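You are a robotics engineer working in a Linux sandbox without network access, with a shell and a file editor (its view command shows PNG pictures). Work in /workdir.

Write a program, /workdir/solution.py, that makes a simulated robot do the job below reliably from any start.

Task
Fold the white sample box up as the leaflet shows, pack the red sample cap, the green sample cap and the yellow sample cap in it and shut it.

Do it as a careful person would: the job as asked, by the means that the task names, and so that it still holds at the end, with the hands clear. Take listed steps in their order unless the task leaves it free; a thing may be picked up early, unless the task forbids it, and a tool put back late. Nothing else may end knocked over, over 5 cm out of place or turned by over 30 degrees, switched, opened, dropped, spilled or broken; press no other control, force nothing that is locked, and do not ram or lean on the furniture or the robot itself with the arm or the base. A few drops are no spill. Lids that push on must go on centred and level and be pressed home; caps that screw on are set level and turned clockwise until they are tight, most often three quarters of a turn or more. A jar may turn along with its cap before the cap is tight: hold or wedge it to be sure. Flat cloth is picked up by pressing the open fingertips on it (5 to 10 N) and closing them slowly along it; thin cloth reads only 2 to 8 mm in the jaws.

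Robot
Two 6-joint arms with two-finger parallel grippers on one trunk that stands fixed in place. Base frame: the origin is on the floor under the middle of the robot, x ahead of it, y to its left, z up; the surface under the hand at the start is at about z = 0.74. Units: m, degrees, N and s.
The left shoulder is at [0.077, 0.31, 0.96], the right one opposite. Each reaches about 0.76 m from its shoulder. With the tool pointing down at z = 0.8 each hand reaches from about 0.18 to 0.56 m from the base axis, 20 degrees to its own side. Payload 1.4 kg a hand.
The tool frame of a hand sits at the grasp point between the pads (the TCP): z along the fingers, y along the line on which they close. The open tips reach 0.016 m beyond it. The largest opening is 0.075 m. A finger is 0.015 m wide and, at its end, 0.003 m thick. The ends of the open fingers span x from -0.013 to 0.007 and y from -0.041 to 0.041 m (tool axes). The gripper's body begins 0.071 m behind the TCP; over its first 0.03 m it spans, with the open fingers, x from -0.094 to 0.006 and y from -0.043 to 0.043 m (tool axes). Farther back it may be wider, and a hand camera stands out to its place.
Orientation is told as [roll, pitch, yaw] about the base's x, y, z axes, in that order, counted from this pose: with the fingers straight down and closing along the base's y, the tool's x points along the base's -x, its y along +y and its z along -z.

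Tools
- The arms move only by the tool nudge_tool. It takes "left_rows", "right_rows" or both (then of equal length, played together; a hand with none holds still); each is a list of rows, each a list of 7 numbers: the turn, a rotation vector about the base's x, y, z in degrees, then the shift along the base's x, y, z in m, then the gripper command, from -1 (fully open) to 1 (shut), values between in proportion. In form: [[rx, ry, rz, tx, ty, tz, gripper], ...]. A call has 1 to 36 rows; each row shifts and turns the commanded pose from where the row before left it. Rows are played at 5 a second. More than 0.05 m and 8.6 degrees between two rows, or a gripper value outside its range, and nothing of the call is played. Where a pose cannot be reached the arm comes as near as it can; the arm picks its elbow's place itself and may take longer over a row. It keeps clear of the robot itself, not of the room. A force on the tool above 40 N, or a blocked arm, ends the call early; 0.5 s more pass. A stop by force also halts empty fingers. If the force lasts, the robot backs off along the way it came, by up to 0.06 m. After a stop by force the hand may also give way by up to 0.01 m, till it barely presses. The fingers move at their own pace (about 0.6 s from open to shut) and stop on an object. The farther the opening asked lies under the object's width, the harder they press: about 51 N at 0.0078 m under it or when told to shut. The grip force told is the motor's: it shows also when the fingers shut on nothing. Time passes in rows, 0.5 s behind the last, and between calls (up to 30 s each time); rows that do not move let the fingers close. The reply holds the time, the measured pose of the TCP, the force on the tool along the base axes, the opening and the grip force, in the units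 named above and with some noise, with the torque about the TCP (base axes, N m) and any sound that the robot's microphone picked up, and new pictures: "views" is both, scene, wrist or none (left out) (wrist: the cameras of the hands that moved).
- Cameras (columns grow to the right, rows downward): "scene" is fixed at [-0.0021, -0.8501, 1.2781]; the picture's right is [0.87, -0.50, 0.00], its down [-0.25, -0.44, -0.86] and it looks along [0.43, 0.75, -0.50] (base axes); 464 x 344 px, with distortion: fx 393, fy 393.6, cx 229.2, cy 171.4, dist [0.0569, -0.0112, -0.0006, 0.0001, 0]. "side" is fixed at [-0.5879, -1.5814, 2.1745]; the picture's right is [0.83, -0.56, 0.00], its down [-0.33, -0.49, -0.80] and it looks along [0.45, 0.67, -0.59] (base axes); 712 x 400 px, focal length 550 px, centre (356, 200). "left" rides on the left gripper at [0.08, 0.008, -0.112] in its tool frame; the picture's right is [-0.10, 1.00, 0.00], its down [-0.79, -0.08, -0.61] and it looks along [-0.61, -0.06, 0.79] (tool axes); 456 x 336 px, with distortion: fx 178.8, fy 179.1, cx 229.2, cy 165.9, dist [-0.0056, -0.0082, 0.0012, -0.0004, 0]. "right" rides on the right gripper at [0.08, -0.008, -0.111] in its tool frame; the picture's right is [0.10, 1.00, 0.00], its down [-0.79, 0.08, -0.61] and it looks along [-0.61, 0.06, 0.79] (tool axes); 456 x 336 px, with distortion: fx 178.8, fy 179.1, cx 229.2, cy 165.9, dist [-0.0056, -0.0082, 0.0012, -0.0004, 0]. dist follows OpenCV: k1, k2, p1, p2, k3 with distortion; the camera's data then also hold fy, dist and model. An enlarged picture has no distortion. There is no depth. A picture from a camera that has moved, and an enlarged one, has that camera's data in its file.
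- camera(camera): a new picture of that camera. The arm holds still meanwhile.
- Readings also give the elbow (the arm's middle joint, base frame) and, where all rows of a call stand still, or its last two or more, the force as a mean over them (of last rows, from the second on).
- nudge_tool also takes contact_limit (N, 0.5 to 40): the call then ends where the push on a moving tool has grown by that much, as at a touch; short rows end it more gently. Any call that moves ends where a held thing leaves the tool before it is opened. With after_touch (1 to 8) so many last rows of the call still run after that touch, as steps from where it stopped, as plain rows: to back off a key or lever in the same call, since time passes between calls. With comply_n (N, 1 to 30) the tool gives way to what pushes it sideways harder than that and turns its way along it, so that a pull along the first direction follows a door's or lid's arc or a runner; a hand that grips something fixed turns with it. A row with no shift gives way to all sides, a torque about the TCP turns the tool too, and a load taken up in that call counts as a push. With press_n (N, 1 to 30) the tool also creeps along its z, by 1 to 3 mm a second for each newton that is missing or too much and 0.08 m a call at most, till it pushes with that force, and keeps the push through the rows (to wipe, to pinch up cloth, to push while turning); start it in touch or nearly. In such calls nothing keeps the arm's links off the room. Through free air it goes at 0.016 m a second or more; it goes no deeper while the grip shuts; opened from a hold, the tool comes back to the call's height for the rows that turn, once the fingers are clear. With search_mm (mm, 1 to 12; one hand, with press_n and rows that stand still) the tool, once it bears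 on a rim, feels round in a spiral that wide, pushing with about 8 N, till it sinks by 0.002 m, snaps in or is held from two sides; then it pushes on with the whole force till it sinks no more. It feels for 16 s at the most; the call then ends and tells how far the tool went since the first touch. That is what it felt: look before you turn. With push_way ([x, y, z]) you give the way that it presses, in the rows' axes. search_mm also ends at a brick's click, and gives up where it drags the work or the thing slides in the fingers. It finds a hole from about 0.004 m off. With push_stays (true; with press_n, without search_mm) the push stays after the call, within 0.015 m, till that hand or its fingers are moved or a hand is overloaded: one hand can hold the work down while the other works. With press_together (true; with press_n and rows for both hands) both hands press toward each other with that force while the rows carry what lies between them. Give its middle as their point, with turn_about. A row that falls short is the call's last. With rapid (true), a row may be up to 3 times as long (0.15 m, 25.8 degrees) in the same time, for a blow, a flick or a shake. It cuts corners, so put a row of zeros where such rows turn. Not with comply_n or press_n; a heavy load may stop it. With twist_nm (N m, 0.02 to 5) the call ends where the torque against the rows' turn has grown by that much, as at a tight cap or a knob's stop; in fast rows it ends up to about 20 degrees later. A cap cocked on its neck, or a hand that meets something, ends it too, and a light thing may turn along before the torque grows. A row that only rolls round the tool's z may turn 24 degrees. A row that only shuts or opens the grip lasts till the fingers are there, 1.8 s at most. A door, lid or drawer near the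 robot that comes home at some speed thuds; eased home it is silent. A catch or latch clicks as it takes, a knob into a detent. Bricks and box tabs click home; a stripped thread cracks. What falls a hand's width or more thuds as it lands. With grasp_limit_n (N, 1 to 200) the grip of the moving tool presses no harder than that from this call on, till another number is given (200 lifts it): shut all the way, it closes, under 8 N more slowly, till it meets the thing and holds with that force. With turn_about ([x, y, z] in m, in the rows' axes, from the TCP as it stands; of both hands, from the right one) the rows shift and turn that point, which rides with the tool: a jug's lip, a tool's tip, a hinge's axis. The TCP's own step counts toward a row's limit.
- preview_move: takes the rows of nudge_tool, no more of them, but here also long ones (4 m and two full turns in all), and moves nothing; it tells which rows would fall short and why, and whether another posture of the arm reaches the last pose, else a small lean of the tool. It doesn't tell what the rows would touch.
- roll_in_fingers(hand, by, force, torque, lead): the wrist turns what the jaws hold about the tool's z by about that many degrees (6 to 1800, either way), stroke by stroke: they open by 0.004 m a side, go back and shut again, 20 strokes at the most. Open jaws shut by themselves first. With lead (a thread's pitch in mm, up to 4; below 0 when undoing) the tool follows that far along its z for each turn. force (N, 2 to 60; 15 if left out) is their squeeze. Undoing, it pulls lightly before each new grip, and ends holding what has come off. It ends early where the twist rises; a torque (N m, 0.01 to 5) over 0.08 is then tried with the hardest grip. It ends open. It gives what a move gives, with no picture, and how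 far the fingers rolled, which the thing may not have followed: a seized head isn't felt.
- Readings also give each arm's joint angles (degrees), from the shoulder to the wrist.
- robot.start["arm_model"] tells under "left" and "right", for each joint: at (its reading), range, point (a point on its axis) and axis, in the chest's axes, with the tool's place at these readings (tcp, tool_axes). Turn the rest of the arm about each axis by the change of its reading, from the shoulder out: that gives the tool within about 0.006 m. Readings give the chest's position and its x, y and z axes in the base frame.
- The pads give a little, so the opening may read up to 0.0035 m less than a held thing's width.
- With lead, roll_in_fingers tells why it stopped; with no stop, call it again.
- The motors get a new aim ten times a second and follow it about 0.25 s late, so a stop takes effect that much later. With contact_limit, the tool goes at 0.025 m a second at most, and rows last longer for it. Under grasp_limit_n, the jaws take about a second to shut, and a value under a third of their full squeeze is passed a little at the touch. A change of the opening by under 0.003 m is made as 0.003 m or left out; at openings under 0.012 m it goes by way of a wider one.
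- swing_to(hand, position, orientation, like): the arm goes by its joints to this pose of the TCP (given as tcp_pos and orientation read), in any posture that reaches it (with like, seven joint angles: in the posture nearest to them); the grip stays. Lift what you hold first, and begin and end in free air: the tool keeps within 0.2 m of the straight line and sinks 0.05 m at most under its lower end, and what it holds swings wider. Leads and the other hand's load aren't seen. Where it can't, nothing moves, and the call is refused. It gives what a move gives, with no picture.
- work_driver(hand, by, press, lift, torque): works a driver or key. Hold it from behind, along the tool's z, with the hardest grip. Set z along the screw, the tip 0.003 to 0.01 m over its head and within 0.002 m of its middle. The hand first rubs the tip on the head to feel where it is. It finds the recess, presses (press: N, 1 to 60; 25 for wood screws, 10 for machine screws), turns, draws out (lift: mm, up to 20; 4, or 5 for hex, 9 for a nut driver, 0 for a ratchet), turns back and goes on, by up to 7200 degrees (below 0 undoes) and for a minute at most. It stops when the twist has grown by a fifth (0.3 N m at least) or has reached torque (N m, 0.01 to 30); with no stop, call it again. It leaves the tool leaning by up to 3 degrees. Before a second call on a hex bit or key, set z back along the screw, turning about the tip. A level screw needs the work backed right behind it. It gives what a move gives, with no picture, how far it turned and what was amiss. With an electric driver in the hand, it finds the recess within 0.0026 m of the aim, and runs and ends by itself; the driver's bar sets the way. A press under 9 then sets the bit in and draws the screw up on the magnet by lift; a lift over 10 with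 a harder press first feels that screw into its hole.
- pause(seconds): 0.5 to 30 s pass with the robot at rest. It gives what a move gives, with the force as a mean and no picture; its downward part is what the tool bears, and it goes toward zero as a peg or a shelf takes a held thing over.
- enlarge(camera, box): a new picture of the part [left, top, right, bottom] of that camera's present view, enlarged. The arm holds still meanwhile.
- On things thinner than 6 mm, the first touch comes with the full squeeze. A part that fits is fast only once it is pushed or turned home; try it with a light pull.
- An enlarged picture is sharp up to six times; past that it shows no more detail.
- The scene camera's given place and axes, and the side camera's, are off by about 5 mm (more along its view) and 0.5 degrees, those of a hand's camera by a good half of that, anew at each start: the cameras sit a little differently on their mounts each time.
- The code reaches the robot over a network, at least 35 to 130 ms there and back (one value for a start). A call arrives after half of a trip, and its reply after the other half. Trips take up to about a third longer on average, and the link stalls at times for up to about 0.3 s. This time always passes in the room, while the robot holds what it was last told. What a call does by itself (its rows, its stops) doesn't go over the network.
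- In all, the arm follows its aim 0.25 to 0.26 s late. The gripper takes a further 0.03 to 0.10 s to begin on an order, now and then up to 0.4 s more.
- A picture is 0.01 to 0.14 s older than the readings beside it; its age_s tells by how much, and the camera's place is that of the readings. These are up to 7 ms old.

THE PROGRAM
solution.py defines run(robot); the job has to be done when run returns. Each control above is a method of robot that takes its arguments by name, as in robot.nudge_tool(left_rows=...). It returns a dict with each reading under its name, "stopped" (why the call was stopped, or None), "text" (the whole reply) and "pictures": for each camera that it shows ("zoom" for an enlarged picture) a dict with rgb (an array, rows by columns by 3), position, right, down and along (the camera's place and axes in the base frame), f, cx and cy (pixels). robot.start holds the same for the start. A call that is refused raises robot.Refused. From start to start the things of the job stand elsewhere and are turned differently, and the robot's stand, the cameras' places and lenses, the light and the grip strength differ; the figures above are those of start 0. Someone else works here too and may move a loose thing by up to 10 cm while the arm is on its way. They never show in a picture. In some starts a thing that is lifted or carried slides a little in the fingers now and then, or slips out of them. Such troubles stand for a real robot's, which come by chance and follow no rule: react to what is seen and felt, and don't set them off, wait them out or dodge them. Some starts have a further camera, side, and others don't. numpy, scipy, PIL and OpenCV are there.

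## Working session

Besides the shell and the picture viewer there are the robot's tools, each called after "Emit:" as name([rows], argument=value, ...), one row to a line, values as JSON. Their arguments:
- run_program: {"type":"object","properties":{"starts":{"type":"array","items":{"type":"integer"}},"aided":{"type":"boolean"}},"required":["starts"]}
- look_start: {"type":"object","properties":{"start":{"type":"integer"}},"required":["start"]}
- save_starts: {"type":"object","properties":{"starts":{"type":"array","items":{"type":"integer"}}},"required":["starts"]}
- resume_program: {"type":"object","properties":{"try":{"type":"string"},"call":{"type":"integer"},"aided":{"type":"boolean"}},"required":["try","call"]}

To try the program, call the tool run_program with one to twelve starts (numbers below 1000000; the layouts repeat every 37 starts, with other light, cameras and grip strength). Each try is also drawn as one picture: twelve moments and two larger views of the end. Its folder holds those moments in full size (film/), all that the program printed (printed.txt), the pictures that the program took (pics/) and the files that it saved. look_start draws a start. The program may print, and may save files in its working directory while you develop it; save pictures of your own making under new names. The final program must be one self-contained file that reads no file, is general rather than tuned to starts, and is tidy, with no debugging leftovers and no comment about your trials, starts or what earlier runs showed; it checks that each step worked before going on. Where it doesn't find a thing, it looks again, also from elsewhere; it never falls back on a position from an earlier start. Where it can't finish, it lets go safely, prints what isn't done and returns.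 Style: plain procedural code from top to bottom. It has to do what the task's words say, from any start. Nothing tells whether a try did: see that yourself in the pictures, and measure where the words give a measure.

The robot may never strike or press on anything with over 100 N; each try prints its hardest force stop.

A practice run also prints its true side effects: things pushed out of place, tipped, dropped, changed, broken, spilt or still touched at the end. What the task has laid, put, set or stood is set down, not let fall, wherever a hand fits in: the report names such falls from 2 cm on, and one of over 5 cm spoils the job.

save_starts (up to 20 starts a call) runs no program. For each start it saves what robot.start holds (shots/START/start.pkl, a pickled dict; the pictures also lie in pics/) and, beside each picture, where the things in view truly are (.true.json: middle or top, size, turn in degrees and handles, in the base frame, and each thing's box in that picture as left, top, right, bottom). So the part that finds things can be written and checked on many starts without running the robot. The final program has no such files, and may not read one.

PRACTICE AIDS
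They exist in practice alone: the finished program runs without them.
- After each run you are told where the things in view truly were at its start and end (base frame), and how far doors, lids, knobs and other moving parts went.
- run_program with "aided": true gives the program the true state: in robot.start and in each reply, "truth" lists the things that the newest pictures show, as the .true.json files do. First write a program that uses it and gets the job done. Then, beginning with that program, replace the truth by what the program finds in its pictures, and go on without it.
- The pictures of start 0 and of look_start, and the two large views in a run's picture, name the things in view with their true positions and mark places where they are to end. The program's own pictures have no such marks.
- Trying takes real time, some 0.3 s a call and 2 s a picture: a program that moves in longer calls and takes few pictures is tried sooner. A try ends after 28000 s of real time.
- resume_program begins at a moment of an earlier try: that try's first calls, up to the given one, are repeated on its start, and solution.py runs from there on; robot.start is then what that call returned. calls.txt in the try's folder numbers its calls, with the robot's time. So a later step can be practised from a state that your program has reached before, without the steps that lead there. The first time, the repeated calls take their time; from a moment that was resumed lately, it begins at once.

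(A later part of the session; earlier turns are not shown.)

```bash
cd /workdir; cat src/f_lid.py src/z_run.py; cat dev/hook.py dev/build.py; cat dev/x10.py
```

```text
# ---------------------------------------------------------------- packing, and the lid

PLACES = (vec(0, 42), vec(-36, -20), vec(36, -20))


def in_box(colour):
    return apply(inv(box_frame()), vec(*S.caps[colour]))[:2]


def is_packed(colour):
    x, y = in_box(colour)
    return abs(x) < 46 and -42 < y < 60


def pack(colour, effort):
    def place():
        others = [in_box(c) for c in COLOURS if c != colour]
        P = max(PLACES, key=lambda P: min(62, *norm(P[:2] - others, axis=1)))
        return apply(box_frame(), P)[:2], 3

    go_to(S.packing_spot, 35, 15)
    if not move_cap(colour, place, 72, LEANS, into_box=True):
        put_aside(colour)


def fold_wing(s, effort):
    name, C, L = ('wing', s), vec(82 * s, 276), 43.5
    go_to(S.lid_spot, 25, 8, lambda: can_be_lifted(name, C, L))
    crease(name, C, L, pointing(90, (0, 10)), 25)
    h, R = side_hand(s, 174, 288)
    push_over(h, name, vec(82, 208) if s > 0 else C, L, R, 75, 160, 4.5, (7 + 2 * effort,), 1 + 3 * effort)
    inspect(h)


def fold_flap(effort):
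    C, L = vec(0, 316), 43
    go_to(S.lid_spot, 30, 10)
    crease('flap', C, L, pointing(0), 25)
    release('right')
    travel('right', Aim(vec(0, 340, 110), pointing(0, (0, 8)), 35))
    hold('left', vec(5, 188, 3), pointing(0, (12, -34)), 16)
    push_over('right', 'flap', C, L, pointing(0, (0, 8)), 35, 125 + 10 * effort, 4.8)
    inspect('right')


def across(angle):
    return vec(0, *cos_sin(angle))


def on_lid(angle, along, off=0.):
    """A point along the lid, and off its inner face, when back wall and lid together have turned by that angle."""
    return vec(0, 91.6, 1.5) + 51 * across(min(90, 0.84 * angle)) + along * across(angle) + off * across(angle + 90)


def lid_angle():
    return S.angle['back'] + S.angle['lid']


def steady_tray():
    """Rest the left hand's fingers on the front wall, out of the lid's way."""
    a = Aim(vec(0, -85, 55), pointing(90, (0, -43)), at=vec(-18, 0, 3))
    release('left')
    travel('left', shifted(a, 50 * Z))
    look('left')
    settle('left', shifted(a, 10 * Z))
    move('left', a._replace(F=-2 * Z), step=4, wait=1)
    move('left', a._replace(F=vec(0, 1.5, -11)), step=15, wait=1)


def lift_lid(effort):
    """Raise the lid by its flap, so that it stays off the table."""
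    def aim(angle, w=0, force=0.):
        R = pointing(0, (min(25, 0.6 * angle), 0), (0, 90 - 0.8 * angle - S.angle['flap']))
        return Aim(on_lid(angle, 173.4) + 24 * across(angle + S.angle['flap']), R, w, force * across(angle + 90))

    start = lid_angle()
    travel('right', shifted(aim(start, 36), 55 * Z))
    look('right')
    settle('right', shifted(aim(start, 36), 35 * across(start + S.angle['flap'])), times=1)
    move('right', aim(start, 36), wait=1)
    move('right', aim(start), wait=5, grasp_limit_n=12)
    if not 0.3 < opening('right') < 9:
        raise Mishap('the flap is not in the jaws')
    expect('back', 10, anywhere=(0, 60))
    expect('lid', 3, anywhere=(-20, 40))
    move('right', *[aim(a, 0, 0.7) for a in np.linspace(start, 55, 9)[1:]], wait=15)
    move('right', *map(aim, (44, 33, 22)), wait=1)
    move('right', aim(22, 40), wait=2, grasp_limit_n=200)
    move('right', shifted(aim(22, 40), 45 * across(22 + S.angle['flap'])))
    inspect('right')


def swing_lid():
    """Push the lid over from behind; the hand opens as it goes, so that one finger stays behind the back wall.

    A lid that is creased already would set its wings on the ears, so then the back wall is pushed upright first.
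    """
    def aim(angle):
        R, w = pointing(0, (0, np.interp(angle, [50, 110], [45, 25]))), np.interp(angle, [55, 110], [0, 54])
        along = np.interp(angle, [50, 120], [150, 48])
        P = on_lid(angle, along, -4) if angle > 45 else on_lid(angle, 173.4) - 45 * across(45) - 5 * across(135)
        way = across(angle + 90 if angle < 120 else np.interp(angle, [120, 140], [235, 265]))
        return Aim(P, R, w, np.interp(angle, [0, 90, 180], [40, 120, 190]) / along * way, fingertip(R, -Y, w))

    def low(y, z, lean, w, forward=0., down=0.):
        R = pointing(0, (0, lean))
        return Aim(vec(0, y, z), R, w, vec(0, -forward, -down), fingertip(R, -Y, w))

    edge = Aim(vec(0, 316), pointing(0, (0, 45)))
    travel('right', shifted(edge, vec(0, 45, 72)))
    if S.angle['lid'] > 30:
        settle('right', low(185, 48, 48, 0))
        path = [low(*step) for step in ((131, 50, 48, 0), (111, 56, 46, 0, 1.5), (90, 61, 42, 0, 2.5, 0.5),
                                        (73, 72, 34, 30, 3, 1), (60, 77, 28, 54, 2.5, 2))] + [aim(154)]
    else:
        settle('right', shifted(edge, vec(0, 20, 6.5)))
        move('right', shifted(edge, vec(0, -20, 5.5)), step=10, wait=1)
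        path = [aim(angle) for angle in (25, 45, 65, 85, 103, 120, 133, 145, 154)]
    expect('back', 50, anywhere=(0, 100))
    expect('lid', 50, anywhere=(-10, 100))
    trace('right', path, gain=0.6, most=30, limit=20)
    forget('right')
    move('right', aim(154)._replace(P=where('right', aim(154).at), F=-4 * Z), wait=1)


def tuck():
    """Lay a finger flat against the flap to bend it in, and lower the lid with the other; the right hand backs the box.

    Once the flap is behind the front wall the jaws open, which frees the finger from under the lid's edge.
    """
    def aim(angle, along, tilt, w=75, forward=0., down=0.):
        R = pointing(0, (8, 0), (0, min(180 - angle - tilt, 8)))
        return Aim(on_lid(angle, along, -2), R, w, forward * across(angle + 180) - down * Z, fingertip(R, Y, w))

    def behind(force):
        return Aim(vec(0, 95.5, 44), pointing(0, (0, 40)), F=-force * Y)

    forget('left')
    before = where('right')
    move('left', *[Aim(vec(0, y, z), pointing(90, (0, -43)), at=vec(6, 0, 16)) for y, z in ((-66, 63), (-66, 70), (-140, 80))])
    travel('left', shifted(aim(128, 140, 20), vec(0, -170, 40)))
    S.estimate[:2] += box_frame()[:2, :2] @ (where('right') - before)[:2]
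    move('left', shifted(aim(128, 140, 20), 35 * Z))
    settle('left', aim(128, 140, 20))
    move('left', aim(138, 138, 20), aim(148, 135, 20, down=0.5), aim(157, 132, 20, down=1), step=10, wait=1)
    forget('right')
    move('right', shifted(behind(0), vec(0, 18, 46)), shifted(behind(0), 15 * Y))
    settle('right', shifted(behind(0), 9 * Y), times=1)
    for *step, back in ((157, 128, 20, 75, 0.5, 1, 1.5), (157, 118, 22, 66, 3, 1, 3.5), (157, 106, 23, 63, 6, 1.5, 6),
                        (163, 106, 23, 63, 6, 1.5, 6), (168.5, 106, 23, 63, 6, 2, 6), (168.5, 110, 21, 63, 1.5, 2, 2.5),
                        (169, 114, 16, 75, 0, 2, 1.5), (171, 118, 8, 75, 0, 2, 1), (174, 120, 0, 75, 0, 2, 0.5),
                        (178.5, 120, -8, 75, 0, 3, 0)):
        play({'left': [command('left', aim(*step))], 'right': [command('right', behind(back))]}, step=10, wait=1)
    move('right', shifted(behind(0), vec(0, 35, 8)), shifted(behind(0), vec(0, 70, 20)))
    call('pause', seconds=4)
    move('left', aim(177, 120, -8), aim(173, 120, -8), step=4, wait=1)
    move('left', aim(160, 130, 12), shifted(aim(160, 130, 12), vec(0, -110, 50)))
    may_have_moved(10, 2)


def see_lid():
    """A shut box shows no cap and has the outline of one; a lid whose flap or wings stay outside springs open."""
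    park('right')
    a = Aim(vec(15, -90, 165), pointing(0), 75)
    travel('left', a._replace(R=eased('left', a)))
    view = take_view('left')
    S.unknown.clear()
    for name, angle, doubt in (('back', 88, 2), ('lid', 90, 4), ('flap', 88, 0)):
        expect(name, angle, doubt)
    if see_caps([view]) or not absorb(view, 0.75):
        expect('back', 48, anywhere=(0, 100))
        expect('lid', 40, anywhere=(-10, 100))
        expect('flap', 55, 10)
        inspect('left')


def shut_lid(effort):
    go_to(S.lid_spot, 30, 10)
    steady_tray()
    if lid_angle() < 8:
        lift_lid(effort)
    swing_lid()
    tuck()
    see_lid()


# ---------------------------------------------------------------- the job

def begin(robot):
    S.__dict__.clear()
    S.robot, S.reading, S.clicked = robot, robot.start, False
    S.arm = {h: arm_model(robot.start, h) for h in HANDS}
    S.sent = {h: (read_pose(h), 75) for h in HANDS}
    S.bias = {h: np.zeros(6) for h in HANDS}
    S.holding, S.held_at, S.lost = dict.fromkeys(HANDS), None, dict.fromkeys(HANDS, False)
    S.mount, S.mounts_seen = {}, {h: [] for h in HANDS}
    S.estimate = np.r_[400, 0, 180, TABLE_Z, np.zeros(48)].astype(float)
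    S.cov = np.diag(np.r_[100, 100, 30, 6, ARM_SPREAD, ARM_SPREAD] ** 2)
    S.angle, S.doubt, S.unknown = dict.fromkeys(HINGES, 0.), dict.fromkeys(HINGES, 0.), {}
    S.edge, S.caps = 0, {}


def recover():
    """Free both hands and see afresh where the box and the caps are."""
    back_off()
    y = S.estimate[1]
    views = [overlook('left', 330), overlook('right', np.clip(y - 60, -330, -80)), overlook('right', -380),
             overlook('left', np.clip(y + 150, 0, 200))]
    if not find_box(views):
        raise Mishap('the box is not seen')
    see_caps(views)


def achieve(what, done, action, *arguments, tries=5, needed=True):
    """Do a step, with more effort each time, until its result is seen."""
    upset = False
    for effort in range(tries + 1):
        try:
            if upset:
                recover()
            upset = False
            if done():
                return
            if effort < tries:
                action(*arguments, min(effort, 2))
        except Mishap as trouble:
            print('Trouble before %s: %s' % (what, trouble))
            upset = True
    if needed or upset:
        raise Failed('could not see to it that ' + what)


def clear_caps():
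    achieve('the caps are out of the way', lambda: not caps_in_the_way(), lambda _: put_aside(caps_in_the_way()[0]), tries=8)


def do_job():
    survey()
    clear_caps()
    achieve('the card lies where it is folded', lambda: is_at(S.tray_spot, 12, 4), lambda _: go_to(S.tray_spot, 12, 4))
    for s in (1, -1):
        achieve('a side is up', folded(('side', s), 87.5), fold_side, s)
    for s in (-1, 1):
        achieve('a back ear is in', folded(('ear', s, 1), 78), fold_ear, s, 1)
    achieve('the inner wall is off the table', folded('inner', 9), crease_inner)
    for s in (-1, 1):
        achieve('a front ear is in', folded(('ear', s, -1), 84), fold_ear, s, -1)
    for s in (1, -1):
        achieve('a side is upright', lambda: abs(S.angle['side', s] - 89.7) < 1.3, stand_side, s, tries=3, needed=False)
    achieve('the front wall is up', folded('front', 30), raise_front)
    achieve('the tabs are locked', front_locked, lock_front)
    expect_locked(0)
    achieve('the tray stands by the caps', lambda: is_at(S.packing_spot, 25, 10), lambda _: go_to(S.packing_spot, 25, 10))
    for colour in COLOURS:
        achieve('the %s cap is packed' % colour, lambda: is_packed(colour), pack, colour, tries=6)
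    for s in (1, -1):
        achieve('a wing is up', folded(('wing', s), 90), fold_wing, s)
    achieve('the flap is up', folded('flap', 48), fold_flap)
    achieve('the lid is shut', lambda: known('back', 'lid') and lid_angle() > 173, shut_lid, tries=4)


def run(robot):
    begin(robot)
    try:
        do_job()
        print('The box is folded, packed and shut.')
    except (Failed, Mishap) as trouble:
        print('The job is not finished:', trouble)
    back_off()


# ================================================================ DEV HOOK (not part of the final program)
import pickle as _pk, sys as _sys, time as _time, os as _os, traceback as _tb
np.set_printoptions(suppress=True, linewidth=220)
D = SimpleNamespace(n=0, truth=None, log=open('log.txt', 'w'), ck={}, views=[], step=0, rows=[])
def P_(*a): print(*a); L_(*a)
def L_(*a): print(*a, file=D.log); D.log.flush()
_SHORT = {('side', 1): 'rs', ('side', -1): 'ls', ('ear', 1, -1): 'rfe', ('ear', 1, 1): 'rbe', ('ear', -1, -1): 'lfe', ('ear', -1, 1): 'lbe',
          'front': 'fw', 'top': 'wt', 'inner': 'iw', 'back': 'bw', 'lid': 'l', 'flap': 'lf', ('wing', 1): 'rlw', ('wing', -1): 'llw'}
def _truth(r):
    if 'truth' not in r: return None
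    L = r['truth'] if isinstance(r['truth'], list) else r['truth']['things']
    return {''.join(w[0] for w in t['name'].replace('white sample box', '').split()) if 'white sample box' in t['name'] else t['name']: t for t in L}
def _stack():
    return '/'.join(f.name for f in _tb.extract_stack()[:-2] if f.name in globals() and f.name[0] != '_' and f.name not in ('run', 'do_job', 'achieve', 'call', 'play', 'move'))
_call = call
def call(name, **kw):
    r = _call(name, **kw); D.n += 1
    D.rows.append((D.n, name, _stack(), {k: v for k, v in kw.items()}, {k: v for k, v in r.items() if k not in ('pictures', 'text', 'truth')}, S.estimate.copy(), dict(S.angle), dict(S.sent)))
    if 'truth' in r: D.truth = _truth(r)
    if r.get('stopped'): L_('#%d STOP' % D.n, _stack(), r['stopped'][:90])
    for k in r:
        if 'heard' in k: (L_ if 'click' in r[k] else P_)('#%d HEARD' % D.n, _stack(), r[k])
        if 'reach' in k: L_('#%d REACH' % D.n, _stack(), k[:50], str(r[k])[:110])
    if name == 'swing_to': L_('  #%d SWING' % D.n, _stack(), kw['hand'][0], ((np.array(r[kw['hand'] + '_tcp_pos']) - kw['position']) * 1000).round(0))
    if name == 'nudge_tool':
        L_('  #%d' % D.n, _stack(), *['%s %s w%.0f F%s' % (h[0], where(h).round(0), opening(h), (np.array(r[h + '_contact_force']) @ box_frame()[:3, :3]).round(0)) for h in HANDS if h + '_rows' in kw])
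    return r
_learn = learn
def learn(h, a, *k, **kw):
    L_('     lag', h[0], (a.P - where(h, a.at)).round(1), 'aim', a.P.round(0)); return _learn(h, a, *k, **kw)
def state(T=None):
    out = 'box %.0f,%.0f,%.0f' % (*S.estimate[:2], S.estimate[2] % 360)
    if T and '' in T: out += ' (%.0f,%.0f,%.0f)' % (*np.array(T['']['centre'][:2]) * 1000, T['']['yaw'] % 360)
    for n, k in _SHORT.items():
        t = T.get(k, {}).get('now') if T else None
        if abs(S.angle[n]) > 1 or n in S.unknown or (t is not None and abs(t) > 1):
            out += ' %s=%.0f%s%s' % (k, S.angle[n], '?' * (n in S.unknown), '' if t is None or abs(t - S.angle[n]) < 2.5 else '(%.0f)' % t)
    return out
_make_view = make_view
def make_view(h, picture):
    v = _make_view(h, picture); v.truth = D.truth; v.n = D.n; v.picture = picture; v.reading = {k: x for k, x in S.reading.items() if k not in ('pictures', 'text', 'truth')}
    D.views.append(dict(n=D.n, h=h, picture={k: x for k, x in picture.items() if k != 'rgb'} | dict(png=cv2.imencode('.png', picture['rgb'])[1]), reading=v.reading, truth=D.truth, stack=_stack(), S=_snap())); return v
_best_fit = best_fit
def best_fit(*a, **k):
    D.fit = _best_fit(*a, **k); return D.fit
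_absorb = absorb
def absorb(view, *a):
    ok = _absorb(view, *a); L_('#%d SEE' % view.n, view.h[0], _stack(), 'ok' if ok else 'NO', '%d/%.2f' % (D.fit.hits, D.fit.share), state(view.truth)); return ok
_see_caps = see_caps
def see_caps(views):
    seen = _see_caps(views); T = views[-1].truth or {}
    L_('#%d CAPS' % D.n, *['%s %s%s' % (c, S.caps[c].round(0), (np.array(T[c + ' sample cap']['centre'][:2]) * 1000).round(0) if c + ' sample cap' in T else '') for c in seen]); return seen
def _snap(): return _pk.dumps({k: v for k, v in S.__dict__.items() if k not in ('robot', 'reading', 'holding', 'bare')} | dict(holding={h: a and tuple(a) for h, a in S.holding.items()}))
_achieve = achieve
def achieve(what, done, action, *a, **k):
    D.step += 1
    if D.step < FROM_STEP: return
    if D.step > LAST_STEP: raise SystemExit
    D.ck[D.step] = dict(n=D.n, S=_snap(), bare=S.bare, reading={k: x for k, x in S.reading.items() if k not in ('pictures', 'text', 'truth')})
    n = D.n; L_('==== step', D.step, 'call', D.n, what); count = [0]
    def act(*x): count[0] += 1; return action(*x)
    try: _achieve(what, done, act, *a, **k)
    finally:
        L_('%d@%d %s x%d:' % (D.step, n, what, count[0]), state(D.truth))
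        if VERBOSE: print('%d@%d %s x%d:' % (D.step, n, what, count[0]), state(D.truth))
        elif count[0] > 1: print('%d@%d x%d' % (D.step, n, count[0]))
_survey = survey
def survey():
    if FROM_STEP: return
    _survey(); (P_ if VERBOSE else L_)('edge %.0f right %.0f' % (S.edge, S.right_end), S.tray_spot, S.lid_spot, state(D.truth), {c: m.round(0).tolist() for c, m in S.caps.items()})
_begin = begin
def begin(robot):
    if not FROM_STEP:
        D.truth = _truth(robot.start); return _begin(robot)
    k = _pk.load(open('/workdir/runs/%s/ck.pkl' % FROM_RUN, 'rb')); D.ck = {i: v for i, v in k.items() if i < FROM_STEP or FROM_STEP < 0}
    k = k[FROM_STEP] if FROM_STEP > 0 else dict([v for v in _pk.load(open('/workdir/runs/%s/views.pkl' % FROM_RUN, 'rb')) if v['n'] == -FROM_STEP][0], bare=k[max(k)]['bare'])
    S.__dict__.update(_pk.loads(k['S'])); S.holding = {h: a and Aim(*a) for h, a in S.holding.items()}
    S.robot, S.reading, S.bare, D.n = robot, k['reading'], k['bare'], k['n']
    S.__dict__.setdefault('clicked', S.__dict__.get('clicks', 0) > 0); S.__dict__.setdefault('lost', dict.fromkeys(HANDS, True)); S.__dict__.setdefault('front_spot', vec(S.tray_spot[0], -115, 180))
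_run = run
def run(robot):
    try: _run(robot)
    except SystemExit: pass
    finally:
        _pk.dump(D.ck, open('ck.pkl', 'wb')); _pk.dump(D.rows, open('rows.pkl', 'wb')); _pk.dump(D.views, open('views.pkl', 'wb'))
        P_('calls', D.n, 'clock', S.reading['clock'])
import builtins; _print = builtins.print
def print(*a, **k):
    if not k and str(a[0])[:7] in ('Trouble', 'While b', 'The job'): a = ('#%d' % D.n, ' '.join(map(str, a))[:130]); _print(*a, file=D.log)
    _print(*a, **k)
def T_(tag=''):
    call('camera', camera='scene'); P_(tag, ' '.join('%s%s F%s' % (h[0], where(h).round(0), (np.array(S.reading[h + '_contact_force']) @ box_frame()[:3, :3]).round(0)) for h in HANDS).replace('. ', ' ').replace('.]', ']').replace('  ', ' ').replace('  ', ' '),
       '(%.0f,%.0f,%.1f)' % (*np.array(D.truth['']['centre'][:2]) * 1000, D.truth['']['yaw'] % 360), *['%s=%.0f' % (k, D.truth[k]['now']) for k in _SHORT.values() if k in D.truth and abs(D.truth[k].get('now', 0)) > 1])
"""build.py [final] | [last=N] [from=RUN:STEP|RUN:vCALL] [quiet] [extra=file]"""
import sys,glob,pickle
src=''.join(open(f).read() for f in sorted(glob.glob('/workdir/src/*.py')))
A=dict((a.split('=')+[1])[:2] for a in sys.argv[1:])
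if 'final' not in A:
    run,step=A.get('from',':0').split(':')
    if run:
        run=glob.glob('/workdir/runs/'+(run.replace('.','_start') if '.' in run else run+'*'))[0].split('/')[-1]
        if step[0]=='v': print('resume',run,'call',step[1:]); step='-'+step[1:]
        else: print('resume',run,'call',pickle.load(open('/workdir/runs/%s/ck.pkl'%run,'rb'))[int(step)]['n'])
    src+='\nFROM_RUN,FROM_STEP,LAST_STEP,VERBOSE=%r,%s,%s,%s\n'%(run,step,A.get('last',99),'quiet' not in A)+open('/workdir/dev/hook.py').read()
    if 'extra' in A: src+=open(A['extra']).read()
compile(src,'solution.py','exec'); open('/workdir/solution.py','w').write(src)
_play0 = play
def play(*a, **k):
    st=_stack()
    on = 'push_over' in st and 'travel' not in st
    _play0(*a, **k, **(dict(views='both') if on else {}))
    if on:
        T=D.truth
        def c(k): return (np.array(T[k]['centre'])*1000).round(0) if k in T else ''
        P_(' '.join(map(str,['#%d' % D.n, where('left').round(0), 'F', (np.array(S.reading['left_contact_force']) @ box_frame()[:3, :3]).round(0), 'r', where('right').round(0), '|', *['%s=%.0f' % (k, T[k]['now']) for k in ('rlw','llw','l','bw') if k in T], c(''), '%.1f' % T['']['yaw'] if '' in T else '', c('rlw')])).replace('. ',' ').replace('.]',']').replace('  ',' ').replace('  ',' '))
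def do_job():
    fold_wing(1, 0)
```

```bash
cd /workdir; cat src/c_see.py
```

```text
# ---------------------------------------------------------------- the card

def panel(parent, corners, folds, cuts=()):
    """A convex panel of the flat card; its first edge is its hinge. `cuts` are further edges: start, end, outward."""
    V = np.array(corners, float)
    E = np.roll(V, -1, 0) - V
    N = unit(E[:, ::-1] * [1, -1])
    N *= np.sign(((V - V.mean(0)) * N).sum(1))[:, None]
    edges = [(V[i], E[i], N[i], i in folds) for i in range(len(V))]
    edges += [(np.array(a), np.subtract(b, a), n, False) for a, b, n in cuts]
    rim = []
    for start, e, n, fold in edges:
        k = max(1, int(norm(e) / 5))
        rim += [(*(start + e * (j + 0.5) / k), *n, fold) for j in range(k)]
    return SimpleNamespace(parent=parent, corners=V, normals=N, offsets=(V * N).sum(1), rim=np.array(rim),
                           axis=np.cross(vec(*-N[0]), Z), hinge=vec(*V[0], 1.5))


def band(parent, half, y0, y1, folds, end=None, cuts=()):
    return panel(parent, [(-half, y0), (half, y0), (end or half, y1), (-(end or half), y1)], folds, cuts)


def card_model():
    slots = [((x, -84.5 + 2.4 * s), (x + 36, -84.5 + 2.4 * s), (0, -s)) for x in (-65.5, 29.5) for s in (1, -1)]
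    tabs = [((x, -200), (x + 34, -200), (0, -1)) for x in (-64, 30)]
    card = {'floor': band(None, 86.4, -91.6, 91.6, (0, 1, 2, 3), cuts=slots),
            'front': band('floor', 88, -91.6, -142.6, (0, 2)),
            'top': band('front', 83.5, -142.6, -149.6, (0, 2)),
            'inner': band('top', 83.5, -149.6, -197, (0,), 82, tabs),
            'back': band('floor', 87, 91.6, 142.6, (0, 2)),
            'lid': band('back', 82, 142.6, 316, (0, 1, 2, 3)),
            'flap': band('lid', 77, 316, 359, (0,), 66)}
    inner = card['inner']
    inner.rim = inner.rim[(inner.rim[:, 1] != -197) | (np.abs(np.abs(inner.rim[:, 0]) - 47) > 19)]
    for s in (1, -1):
        def ear(t, end):
            corners = [(89.7, 88.2), (136.1, 88.2), (136.1, 127), (126, end), (89.7, end)]
            return panel(('side', s), np.multiply(corners, (s, t)), (0,))
        wing = [(82, 146), (82, 309), (125.5, 292), (125.5, 196.5), (116, 175), (103, 159), (93, 151.5)]
        side = [(86.4, -88.2), (86.4, 88.2), (138, 88.2), (138, -88.2)]
        card['side', s] = panel('floor', np.multiply(side, (s, 1)), (0, 1, 3))
        card['ear', s, -1], card['ear', s, 1] = ear(-1, 147), ear(1, 145.5)
        card['wing', s] = panel('lid', np.multiply(wing, (s, 1)), (0,))
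    return card


CARD = card_model()
PANELS = list(CARD)
HINGES = PANELS[1:]


def carried_by(name):
    """The panel and all that hang on it."""
    return [name] + [k for n in HINGES if CARD[n].parent == name for k in carried_by(n)]


def panel_frames(angles):
    F = {'floor': np.eye(4)}
    for n in HINGES:
        F[n] = F[CARD[n].parent] @ turn_about(CARD[n].hinge, CARD[n].axis * angles[n])
    return F


def card_corners(angles):
    F = panel_frames(angles)
    return [apply(F[n], np.c_[p.corners, np.full(len(p.corners), 1.5)]) for n, p in CARD.items()]


def first_hit(F, eye, P, own, grow):
    """How far along the rays from the eye to P (1 at P) another panel is met."""
    nearest = np.full(len(P), np.inf)
    for j, (n, p) in enumerate(CARD.items()):
        e, D = apply(inv(F[n]), eye), (P - eye) @ F[n][:3, :3]
        t = (1.5 - e[2]) / np.where(np.abs(D[:, 2]) < 1e-6, 1e-6, D[:, 2])
        inside = ((e[:2] + t[:, None] * D[:, :2]) @ p.normals.T < p.offsets + grow).all(1)
        nearest = np.where(inside & (t > 0) & (own != j), np.minimum(nearest, t), nearest)
    return nearest


def outline(view, C, angles, leave_out=()):
    """Points at which a camera at C sees white card end against the table or a cut edge. Undersides are too dark."""
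    F, eye, rows = panel_frames(angles), C[:3, 3], []
    for j, (n, p) in enumerate(CARD.items()):
        e, k = apply(inv(F[n]), eye), len(p.rim)
        up = np.sign(e[2] - 1.5)
        if n not in leave_out and up * F[n][2, 2] > -0.4:
            P, N = np.c_[p.rim[:, :2], np.full(k, 1.5 + 1.5 * up)], np.c_[p.rim[:, 2:4], np.zeros(k)]
            out = unit(np.cross(np.cross(N, Z), e - P))
            out *= np.sign(np.einsum('ni,ni->n', out, N - 0.05 * up * Z))[:, None]
            rows.append(np.c_[apply(F[n], P), apply(F[n], P - 3 * up * Z), out @ F[n][:3, :3].T, np.full(k, j),
                              p.rim[:, 4], -3 * up * out[:, 2], 45 * (out * N).sum(1)])
    A = np.vstack(rows)
    Q = apply(inv(C), A[:, :3])
    A = A[(Q[:, 2] > 20) & (np.abs(Q[:, :2]).max(1) < 1.6 * Q[:, 2]) & (sample(view.hidden, project(view, Q), 1) < 0.01)]
    P, back, out, (own, fold, cut_width, face_width) = A[:, :3], A[:, 3:6], A[:, 6:9], A[:, 9:].T
    far = norm(P - eye, axis=1)
    pixel = far / view.f
    aside = 3 * out * pixel[:, None]
    seen = first_hit(F, eye, P, own, 1) > 1 - 2.5 / far
    cut = (fold == 0) & (cut_width > 1.2 * pixel) & (first_hit(F, eye, (P + 2 * back) / 3, own, 0.3) > 1 - 1 / far)
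    white = (face_width > 3 * pixel) | np.isfinite(first_hit(F, eye, P - aside, own, -1))
    first = seen & white & (cut | np.isinf(first_hit(F, eye, P + aside, own, 1)))
    behind = first_hit(F, eye, back + aside, own, -1)
    second = seen & cut & np.isfinite(behind) & (behind > 1 + 8 / far)
    ok = np.r_[np.flatnonzero(first), np.flatnonzero(second)]
    P, out = np.vstack([P[first], back[second]]), np.vstack([out[first], -out[second]])
    Q = apply(inv(C), P)
    U = project(view, Q)
    D = np.stack([(project(view, Q + 0.01 * r) - U) / 0.01 for r in C[:3, :3]], -1)
    across = unit(np.einsum('nij,nj->ni', D, np.cross(out, P - eye))[:, ::-1] * [1, -1])
    across *= np.sign(np.einsum('ni,nij,nj->n', across, D, out))[:, None]
    return SimpleNamespace(P=P, U=U, across=across, gradient=np.einsum('ni,nij->nj', across, D), frames=F,
                           panel=own[ok].astype(int), noise=np.hypot(0.6, (0.5 + 0.5 * fold[ok]) / pixel[ok]))


# ---------------------------------------------------------------- pictures

def project(view, Q):
    z = np.maximum(Q[..., 2], 1e-6)
    x, y = np.clip(Q[..., 0] / z, -1.9, 1.9), np.clip(Q[..., 1] / z, -1.9, 1.9)
    k1, k2, p1, p2, k3 = view.dist
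    r = x * x + y * y
    return np.stack([view.f * (x * k + 2 * p1 * x * y + p2 * (r + 2 * x * x)) + view.cx,
                     view.fy * (y * k + p1 * (r + 2 * y * y) + 2 * p2 * x * y) + view.cy], -1)


def sample(image, U, outside=0):
    V = U.reshape(-1, 2).astype(np.float32)
    grid = np.vstack([V, np.zeros((1000 - len(V) % 1000, 2), np.float32)]).reshape(-1, 1000, 2)
    values = cv2.remap(image.astype(np.float32), grid, None, cv2.INTER_LINEAR, borderValue=outside)
    return values.ravel()[:len(V)].reshape(U.shape[:-1])


def peak_shift(profile, i):
    k = np.arange(len(i))
    i = np.clip(i, 1, profile.shape[1] - 2)
    a, b, c = profile[k, i - 1], profile[k, i], profile[k, i + 1]
    return np.clip(0.5 * (a - c) / np.minimum(a - 2 * b + c, -1e-6), -1, 1)


def make_view(h, picture):
    """A picture split into what tells white card from brown table, with the robot's own parts masked."""
    rgb = cv2.GaussianBlur(picture['rgb'].astype(np.float32), (0, 0), 0.6)
    R, G, B = rgb.transpose(2, 0, 1)
    warm, off = (R - B) / (R + B + 20), np.abs(G - (R + B) / 2)
    brown = (warm > 0.19) & (warm < 0.6) & (off < 0.2 * (R - B))
    ratio = np.median(B[brown] / R[brown]) if brown.sum() > 500 else 0.45
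    view = SimpleNamespace(h=h, T=read_pose(h), q=read_joints(h), w=opening(h), rgb=rgb, warm=warm, brown=brown,
                           white=B - ratio * R, pale=(np.abs(warm - 0.02) < 0.14) & (off < 0.08 * G + 4) & (G > 85),
                           f=picture['f'], fy=picture.get('fy', picture['f']), cx=picture['cx'], cy=picture['cy'],
                           dist=picture.get('dist', np.zeros(5)))
    if h not in S.mount:
        axes = nearest_rotation(np.array([picture[k] for k in ('right', 'down', 'along')]).T)
        S.mount[h] = inv(view.T) @ frame(axes, np.array(picture['position']) * 1000)
    if view.w > 50 and len(S.mounts_seen[h]) < 5:
        S.mounts_seen[h].append(fit_mount(view))
        places, weights = zip(*S.mounts_seen[h])
        S.mount[h][:3, 3] = np.average(places, 0, np.array(weights) ** 8 + 1e-9)
    o = other(h)
    T, points, _ = forward(o, read_joints(o))
    cube = 40 * np.array([(x, y, z) for x in (1, -1) for y in (1, -1) for z in (1, -1)])
    wrist = apply(T, (-44, 0, -150))
    links = [np.vstack([a + cube, b + cube]) for a, b in ((wrist, points[3]), (points[3], points[2]))]
    theirs = [apply(T, P) for P in hand_parts(opening(o)) + [CAMERA_BODY]] + links
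    mask = np.zeros(R.shape, np.uint8)
    for P in hand_parts(view.w) + [apply(inv(view.T), P) for P in theirs]:
        Q = apply(inv(S.mount[h]), P)
        Q = Q[Q[:, 2] > 3]
        if len(Q) > 2:
            cv2.fillConvexPoly(mask, cv2.convexHull(project(view, Q).round().astype(np.int32)), 1)
    view.hidden = cv2.dilate(mask, np.ones((5, 5), np.uint8)).astype(np.float32)
    return view


def take_view(h):
    """A picture lags behind a move, so the arm rests first."""
    call('pause', seconds=0.5)
    return make_view(h, call('camera', camera=h)['pictures'][h])


def camera_pose(view, x=None):
    return true_pose(view.h, view.T, view.q, x) @ S.mount[view.h]


def fit_mount(view):
    """Where the camera truly sits on its hand, from the outline of the open fingers; and how well that fits."""
    zi, zo = np.arange(14, -21, -3.), np.arange(14, -29, -3.)
    inner = np.c_[np.interp(-zi, [-14, -8, 20], [-7, -13, -38.4]), np.interp(-zi, [-14, 0, 20], [0.3, 0.6, 1.8]), zi]
    outer = np.c_[6 + 0 * zo, np.interp(-zo, [-14, -8, 11, 28], [2.8, 4, 7.3, 14.3]), zo]
    P = np.vstack([inner, outer, (6, 1.2, 14.9)]) + view.w / 2 * Y
    along = np.array([(0.68, 0, 0.73)] * len(zi) + [(0, -0.25, 0.97)] * len(zo) + [Y])
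    out = np.array([-Y] * len(zi) + [Y] * len(zo) + [Z])
    P, along, out = [np.vstack([A, A * [1, -1, 1]]) for A in (P, along, out)]
    M, x = S.mount[view.h], vec()

    def pixels(x, P):
        return project(view, apply(inv(M), P) - x)

    for reach in (10, 7, 4, 3, 3):
        U, t = pixels(x, P), np.arange(-reach, reach + 0.1, 0.5)
        n = unit((pixels(x, P + along) - U)[:, ::-1] * [1, -1])
        n *= np.sign(((pixels(x, P + out) - U) * n).sum(1))[:, None]
        deep, inside, outside = [sample(view.rgb[..., 0], U[:, None] + (t + d)[:, None] * n[:, None])
                                 for d in (-2, -0.8, 0.8)]
        rise = (outside - inside) * (deep < 115)
        r = t[rise.argmax(1)] + 0.5 * peak_shift(rise, rise.argmax(1))
        J, d = np.stack([((pixels(x + e, P) - U) * n).sum(1) for e in np.eye(3)], 1), vec()
        for scale in (0.5, 0.3, 0.2, 0.15):
            w = np.clip(rise.max(1) / 25, 0, 1) ** 2 / (1 + ((r - J @ d) / (scale * reach)) ** 2)
            d = np.linalg.solve(J.T @ (J * w[:, None]) + 0.01 * np.eye(3), J.T @ (w * r) - 0.01 * x)
        x = x + d
    return apply(M, x), (np.abs(r - J @ d) < 0.7).mean()


def find_edges(view, o, spread):
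    """For each outline point: how far across the outline a step from white to brown or dark lies, and how clear it is."""
    t = np.arange(-np.ceil(2.5 * spread.max()) - 2, np.ceil(2.5 * spread.max()) + 2.5)
    G = o.U[:, None] + t[:, None] * o.across[:, None]
    white, warm, red, t = sample(view.white, G), sample(view.warm, G), sample(view.rgb[..., 0], G), t[2:-2]
    drop, inside = white[:, 1:-3] - white[:, 3:-1], np.minimum(warm[:, :-4], warm[:, 1:-3])
    browner = (np.maximum(warm[:, 3:-1], warm[:, 4:]) - inside) / 0.08
    darker = (0.75 - red[:, 4:] / (red[:, :-4] + 1)) / 0.15 * (red[:, :-4] > 80)
    tint = np.clip(np.maximum(browner, darker), 0, 1)
    clear = np.clip(5 * drop / (np.maximum(white[:, :-4], white[:, 1:-3]).clip(0) + 25), 0, 1) * tint
    clear *= (inside < 0.17) & (sample(view.hidden, G, 1)[:, 2:-2] < 0.01) & (np.abs(t) <= 2.5 * spread[:, None] + 0.5)
    clear[:, 1:-1] *= (drop[:, 1:-1] >= drop[:, :-2]) & (drop[:, 1:-1] > drop[:, 2:])
    clear[:, [0, -1]] = 0
    i = (clear * np.exp(-0.5 * (t / (1.6 * spread[:, None])) ** 2)).argmax(1)
    return t[i] + peak_shift(drop, i), clear[np.arange(len(i)), i]


def unknown_panels(but=None):
    return [k for n in S.unknown if n != but for k in carried_by(n)]


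def fit_card(view, C0, cov, seed=0):
    """Refine the camera's pose in the box frame, and the doubtful hinge angles, on the card's edges.

    With a seed the fit begins at a random one of the likely poses.
    """
    leave_out = unknown_panels()
    free = [n for n in HINGES if S.doubt[n] > 0 and n not in leave_out]
    moves = np.array([[p in carried_by(n) for n in free] for p in PANELS], float)
    prior = np.diag([0.] * 6 + [S.doubt[n] ** -2. for n in free])
    prior[:6, :6] = inv(cov)
    unsure = inv(prior)
    x = bool(seed) * np.linalg.cholesky(unsure) @ np.random.default_rng(seed).normal(size=len(prior))

    def posed(x):
        return SimpleNamespace(C=frame(rot(x[3:6]) @ C0[:3, :3], C0[:3, 3] + x[:3]), shift=x[:6], hits=0, share=0, score=0,
                               angles={**S.angle, **{n: S.angle[n] + a for n, a in zip(free, x[6:])}})

    fit = posed(x)
    for turn in range(10):
        o = outline(view, fit.C, fit.angles, leave_out)
        if len(o.P) < 10:
            return fit
        swings = [np.cross(o.frames[n][:3, :3] @ CARD[n].axis, o.P - apply(o.frames[n], CARD[n].hinge)) for n in free]
        J = np.column_stack([-o.gradient, np.radians(np.cross(o.gradient, o.P - fit.C[:3, 3]))]
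                            + [np.radians((s * o.gradient).sum(1)) * moves[o.panel, i] for i, s in enumerate(swings)])
        spread = np.clip(np.sqrt(np.einsum('ni,ij,nj->n', J, unsure, J)), 1.2, 9)
        r, clear = find_edges(view, o, spread)
        d = np.zeros(len(x))
        for scale in (1, 0.7, 0.5, 0.35, 0.35):
            w = clear / (6 * o.noise ** 2) / (1 + ((r - J @ d) / np.maximum(scale * spread, 1.5 * o.noise)) ** 2) ** 2
            post = inv(J.T @ (J * w[:, None]) + prior)
            d = post @ (J.T @ (w * r) - prior @ x)
        x, unsure = x + d, 0.25 * unsure + post
        fit = posed(x)
        if turn >= 3 and np.abs(J @ d).max() < 0.3 and spread.max() < 2.5:
            break
    hit = (clear > 0.15) & (np.abs(r - J @ d) < 2.2 * o.noise)
    fit.cov, fit.doubt = post[:6, :6], dict(zip(free, np.sqrt(np.diag(post))[6:]))
    fit.hits, fit.share, fit.score = hit.sum(), hit.mean(), hit.sum() - (~hit).sum() - x @ prior @ x
    return fit


def scan_hinge(view, C, name):
    """The angle of a hinge, out of all it may have, that fits the picture best."""
    angles = np.arange(*S.unknown[name], 2.5)
    scores = -np.minimum(((angles - S.angle[name]) / 12) ** 2, 3)
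    for i, a in enumerate(angles):
        o = outline(view, C, {**S.angle, name: a}, unknown_panels(but=name))
        if len(o.P):
            r, clear = find_edges(view, o, np.full(len(o.P), 1.4))
            scores[i] += (np.minimum(2 * clear, 1) * np.exp(-0.5 * (r / (o.noise + 1)) ** 2) - 0.35).sum()
    rivals = scores[np.abs(angles - angles[scores.argmax()]) > 15]
    return angles[scores.argmax()], scores.max() - (rivals.max() if len(rivals) else -np.inf)


def expect(name, angle, doubt=3, anywhere=None):
    """Note what a hinge should have come to; `anywhere` is the range in which to search for it."""
    S.angle[name], S.doubt[name] = angle, doubt
    if anywhere:
        S.unknown[name] = anywhere


def may_have_moved(mm, degrees):
    S.cov[:3, :3] += np.diag([mm, mm, degrees]) ** 2


def predicted_camera(view):
    """The camera's pose in the box frame, how it depends on the estimate, and the estimate's covariance."""
    part = ARM_PART[view.h]
    rest = np.arange(part.stop - 6, part.stop)
    x, cov = S.estimate.copy(), S.cov.copy()
    x[rest], cov[rest], cov[:, rest] = 0, 0, 0
    cov[rest, rest] = ARM_SPREAD[-6:] ** 2
    C, H = inv(box_frame(x)) @ camera_pose(view, x), np.zeros((6, len(x)))
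    for i in [0, 1, 2, 3, *range(part.start, part.stop)]:
        y = x + 0.05 * np.eye(len(x))[i]
        D = inv(box_frame(y)) @ camera_pose(view, y)
        H[:, i] = np.r_[(D - C)[:3, 3], rotvec(D @ inv(C))] / 0.05
    return C, H, x, cov


def fits(fit):
    return fit.hits >= 30 and fit.share > 0.62 or fit.hits >= 15 and fit.share > 0.85


def best_fit(view, C, H, cov):
    """Fit the card where it should be; if that isn't clearly right, also from other guesses and as if it had slid."""
    best = None
    for seed, (mm, degrees) in enumerate([(2, 0.7)] * 4 + [(14, 4)] * 20):
        prior = cov + np.diag(np.r_[mm, mm, degrees, np.zeros(len(cov) - 3)] ** 2)
        fit = fit_card(view, C, H @ prior @ H.T, seed * (seed != 4))
        fit.prior, fit.score = prior, fit.score - 0.7 * mm - 3 * bool(seed)
        if best is None or (fits(fit), fit.score) > (fits(best), best.score):
            best = fit
        if best.share > 0.88 and best.hits > 60:
            break
    return best


def absorb(view, least=0):
    """Update the box, the hinges and the arm's errors from a view. False if the card isn't where it was expected."""
    C, H, x, cov = predicted_camera(view)
    fit = best_fit(view, C, H, cov)
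    if not fits(fit) or fit.share < least:
        return False
    scanned = [n for n in HINGES if n in S.unknown]
    for name in scanned:
        if name not in unknown_panels(but=name):
            angle, margin = scan_hinge(view, fit.C, name)
            if margin > 3.5:
                expect(name, angle)
                del S.unknown[name]
    if len(S.unknown) < len(scanned):
        again = best_fit(view, C, H, cov)
        fit = again if fits(again) else fit
    V = H @ fit.prior @ H.T
    gain = fit.prior @ H.T @ inv(V)
    S.estimate, S.cov = x + gain @ fit.shift, fit.prior + gain @ (fit.cov - V) @ gain.T
    S.angle = dict(fit.angles)
    S.doubt.update({n: max(d, 1.) for n, d in fit.doubt.items()})
    for h in HANDS:
        if S.holding[h]:
            S.held_at = apply(box_frame(), where(h))
    return True


GRID_X, GRID_Y, CELL = np.arange(60, 900, 5.), np.arange(-850, 600, 5.), 5.
GRID = np.stack(np.meshgrid(GRID_X, GRID_Y, indexing='ij'), -1)


def from_above(view, image):
    """A picture laid on the table's plane; zero where the view shows nothing of it."""
    Q = apply(inv(camera_pose(view)), np.dstack([GRID, np.full(GRID.shape[:2], S.estimate[3])]))
    U = project(view, Q)
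    good = (Q[..., 2] > 20) & (np.abs(Q[..., :2]).max(-1) < 1.6 * Q[..., 2]) & (norm(Q, axis=-1) < 720)
    return sample(image, U) * good * (sample(view.hidden, U, 1) < 0.01)


def draw(polygons, origin, shape):
    mask = np.zeros(shape, np.uint8)
    for P in polygons:
        cv2.fillConvexPoly(mask, ((P[:, :2] - origin)[:, ::-1] / CELL * 16).round().astype(np.int32), 1, shift=4)
    return mask


def grown(mask, mm):
    return cv2.distanceTransform((mask == 0).astype(np.uint8), cv2.DIST_L2, 5) * CELL <= mm


def search(view, yaws):
    """Look for the box anywhere in a view, by its shape against the table, and take the place that fits best."""
    seen = from_above(view, view.pale * 1. - view.brown).astype(np.float32)
    seen = np.pad(seen, 80)
    eye = apply(inv(box_frame()), camera_pose(view)[:3, 3])
    shadow = [eye + (P - eye) * eye[2] / np.maximum(eye[2] - P[:, 2:], 0.4 * eye[2]) for P in card_corners(S.angle)]
    found = []
    for yaw in yaws:
        inside = draw([P @ rot(yaw * Z).T for P in shadow], -400, (161, 161)) > 0
        shape = 0.25 * inside + 0.75 * (inside & grown(~inside, 25)) - (grown(inside, 25) & ~inside)
        score = cv2.matchTemplate(seen, shape.astype(np.float32), cv2.TM_CCORR)
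        found.append((score.max(), *GRID[np.unravel_index(score.argmax(), score.shape)], yaw))
    before, tried = (S.estimate.copy(), S.cov.copy()), []
    S.cov[:3], S.cov[:, :3] = 0, 0
    may_have_moved(12, 3)
    for _, *place in sorted(found, reverse=True):
        if len(tried) < 4 and all(abs(wrap(place[2] - t[2][2])) > 12 for t in tried):
            S.estimate[:3] = place
            C, H, _, cov = predicted_camera(view)
            fit = fit_card(view, C, H @ cov @ H.T)
            tried.append((fits(fit), fit.hits * fit.share, place))
    good, score, S.estimate[:3] = max(tried)
    if good and score > 60 and absorb(view):
        return True
    S.estimate, S.cov = before
    return False


def glance(h):
    """Note the box and the caps from where the hand is. False if the box isn't seen where it was expected."""
    view = take_view(h)
    found = absorb(view)
    see_caps([view])
    return found


def look(h, all_folds=False):
    """Look at the box, from higher up and from the sides if need be, and come back."""
    start, here = S.sent[h], Aim(where(h), hand_in_box(h)[:3, :3], S.sent[h][1])
    for d in (vec(), vec(0, 0, 40), vec(45, 0, 55), vec(-45, 0, 55)):
        if d.any():
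            a = shifted(here, d)._replace(R=eased(h, shifted(here, d), most=18))
            if not in_reach(h, a):
                continue
            move(h, a, step=30, wait=1)
        if glance(h) and not (all_folds and S.unknown):
            if d.any() and not all_folds:
                play({h: [start]}, wait=1)
            return
    raise Mishap('the %s camera does not see the box and its folds' % h)


def inspect(h):
    look(h, all_folds=True)


def colour_mask(view, colour):
    R, G, B = view.rgb.transpose(2, 0, 1)
    mask = {'red': (R > 40) & (R - G > 0.42 * R) & (np.abs(G - B) < 0.26 * (R - B)),
            'green': (G > 25) & (G - R > 0.15 * G) & (G - B > 0.2 * G),
            'yellow': (R > 50) & (G - B > 0.46 * R) & (G > 0.66 * R) & (G < 1.1 * R)}[colour]
    return cv2.morphologyEx((mask & (view.hidden == 0)).astype(np.uint8), cv2.MORPH_CLOSE, np.ones((3, 3), np.uint8))


def fit_cap(eye, rays, f):
    """A cap's middle from the rays that graze it, and how much of it is seen. Its size helps to tell how far it is.

    The cap's outer wall takes on the table's colour, so an outline that falls short there counts for little.
    """
    def ends(z):
        return [(eye + rays * (z + up - eye[2]) / rays[:, 2:])[:, :2] for up in (1, CAP_HEIGHT)]

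    P = vec(*np.vstack(ends(S.estimate[3])).mean(0), S.estimate[3])
    for scale in (20, 20, 12, 8, 5, 3, 2, 2, 2, 2):
        (low, high), pixel, drop = ends(P[2]), norm(P - eye) / f, eye[2] - P[2]
        t = np.clip(((P[:2] - low) * (high - low)).sum(1) / (((high - low) ** 2).sum(1) + 1e-6), 0, 1)
        d = low + t[:, None] * (high - low) - P[:2]
        r, n = norm(d, axis=1) - CAP_RADIUS + pixel, unit(d)
        wall_missed = (t < 0.9) & (r < -pixel)
        w = np.where(wall_missed, 0.03, 1) / (1 + (r / scale) ** 2) ** 2
        J = np.c_[n, np.full(len(n), CAP_RADIUS / drop)]
        prior = vec(0.5, 0.5, (w.sum() + 1) * (0.075 * scale * pixel) ** 2)
        step = np.linalg.solve(J.T @ (J * w[:, None]) + np.diag(prior), J.T @ (w * r) - prior * (P[2] - S.estimate[3]) * Z)
        P = P + vec(*step[:2]) + min(step[2] / drop, 0.3) * (eye - P)
    close = np.abs(r) < 1.5 + 1.2 * pixel
    share = len(np.unique(np.arctan2(*n[close].T) // (np.pi / 12))) / 24
    return P[:2], share * (close.mean() > 0.4 and pixel < 4.2 and abs(P[2] - S.estimate[3]) < 15)


def find_cap(view, colour):
    """The best of the patches of that colour that are shaped like a cap."""
    C, best = camera_pose(view), (None, 0)
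    K = np.array([[view.f, 0, view.cx], [0, view.fy, view.cy], [0, 0, 1]])
    covered = cv2.dilate(view.hidden, np.ones((5, 5), np.uint8))
    for contour in cv2.findContours(colour_mask(view, colour), cv2.RETR_EXTERNAL, cv2.CHAIN_APPROX_NONE)[0]:
        U = contour[:, 0].astype(float)
        U = U[(sample(covered, U + 2, 1) + sample(covered, U - 2, 1)) < 0.01]
        if len(U) < 20:
            continue
        rays = np.c_[cv2.undistortPoints(U[:, None], K, np.array(view.dist, float))[:, 0], np.ones(len(U))] @ C[:3, :3].T
        if rays[:, 2].max() < -0.1:
            middle, share = fit_cap(C[:3, 3], rays, view.f)
            if middle[0] > S.edge and share > best[1]:
                best = middle, share
    return best
```

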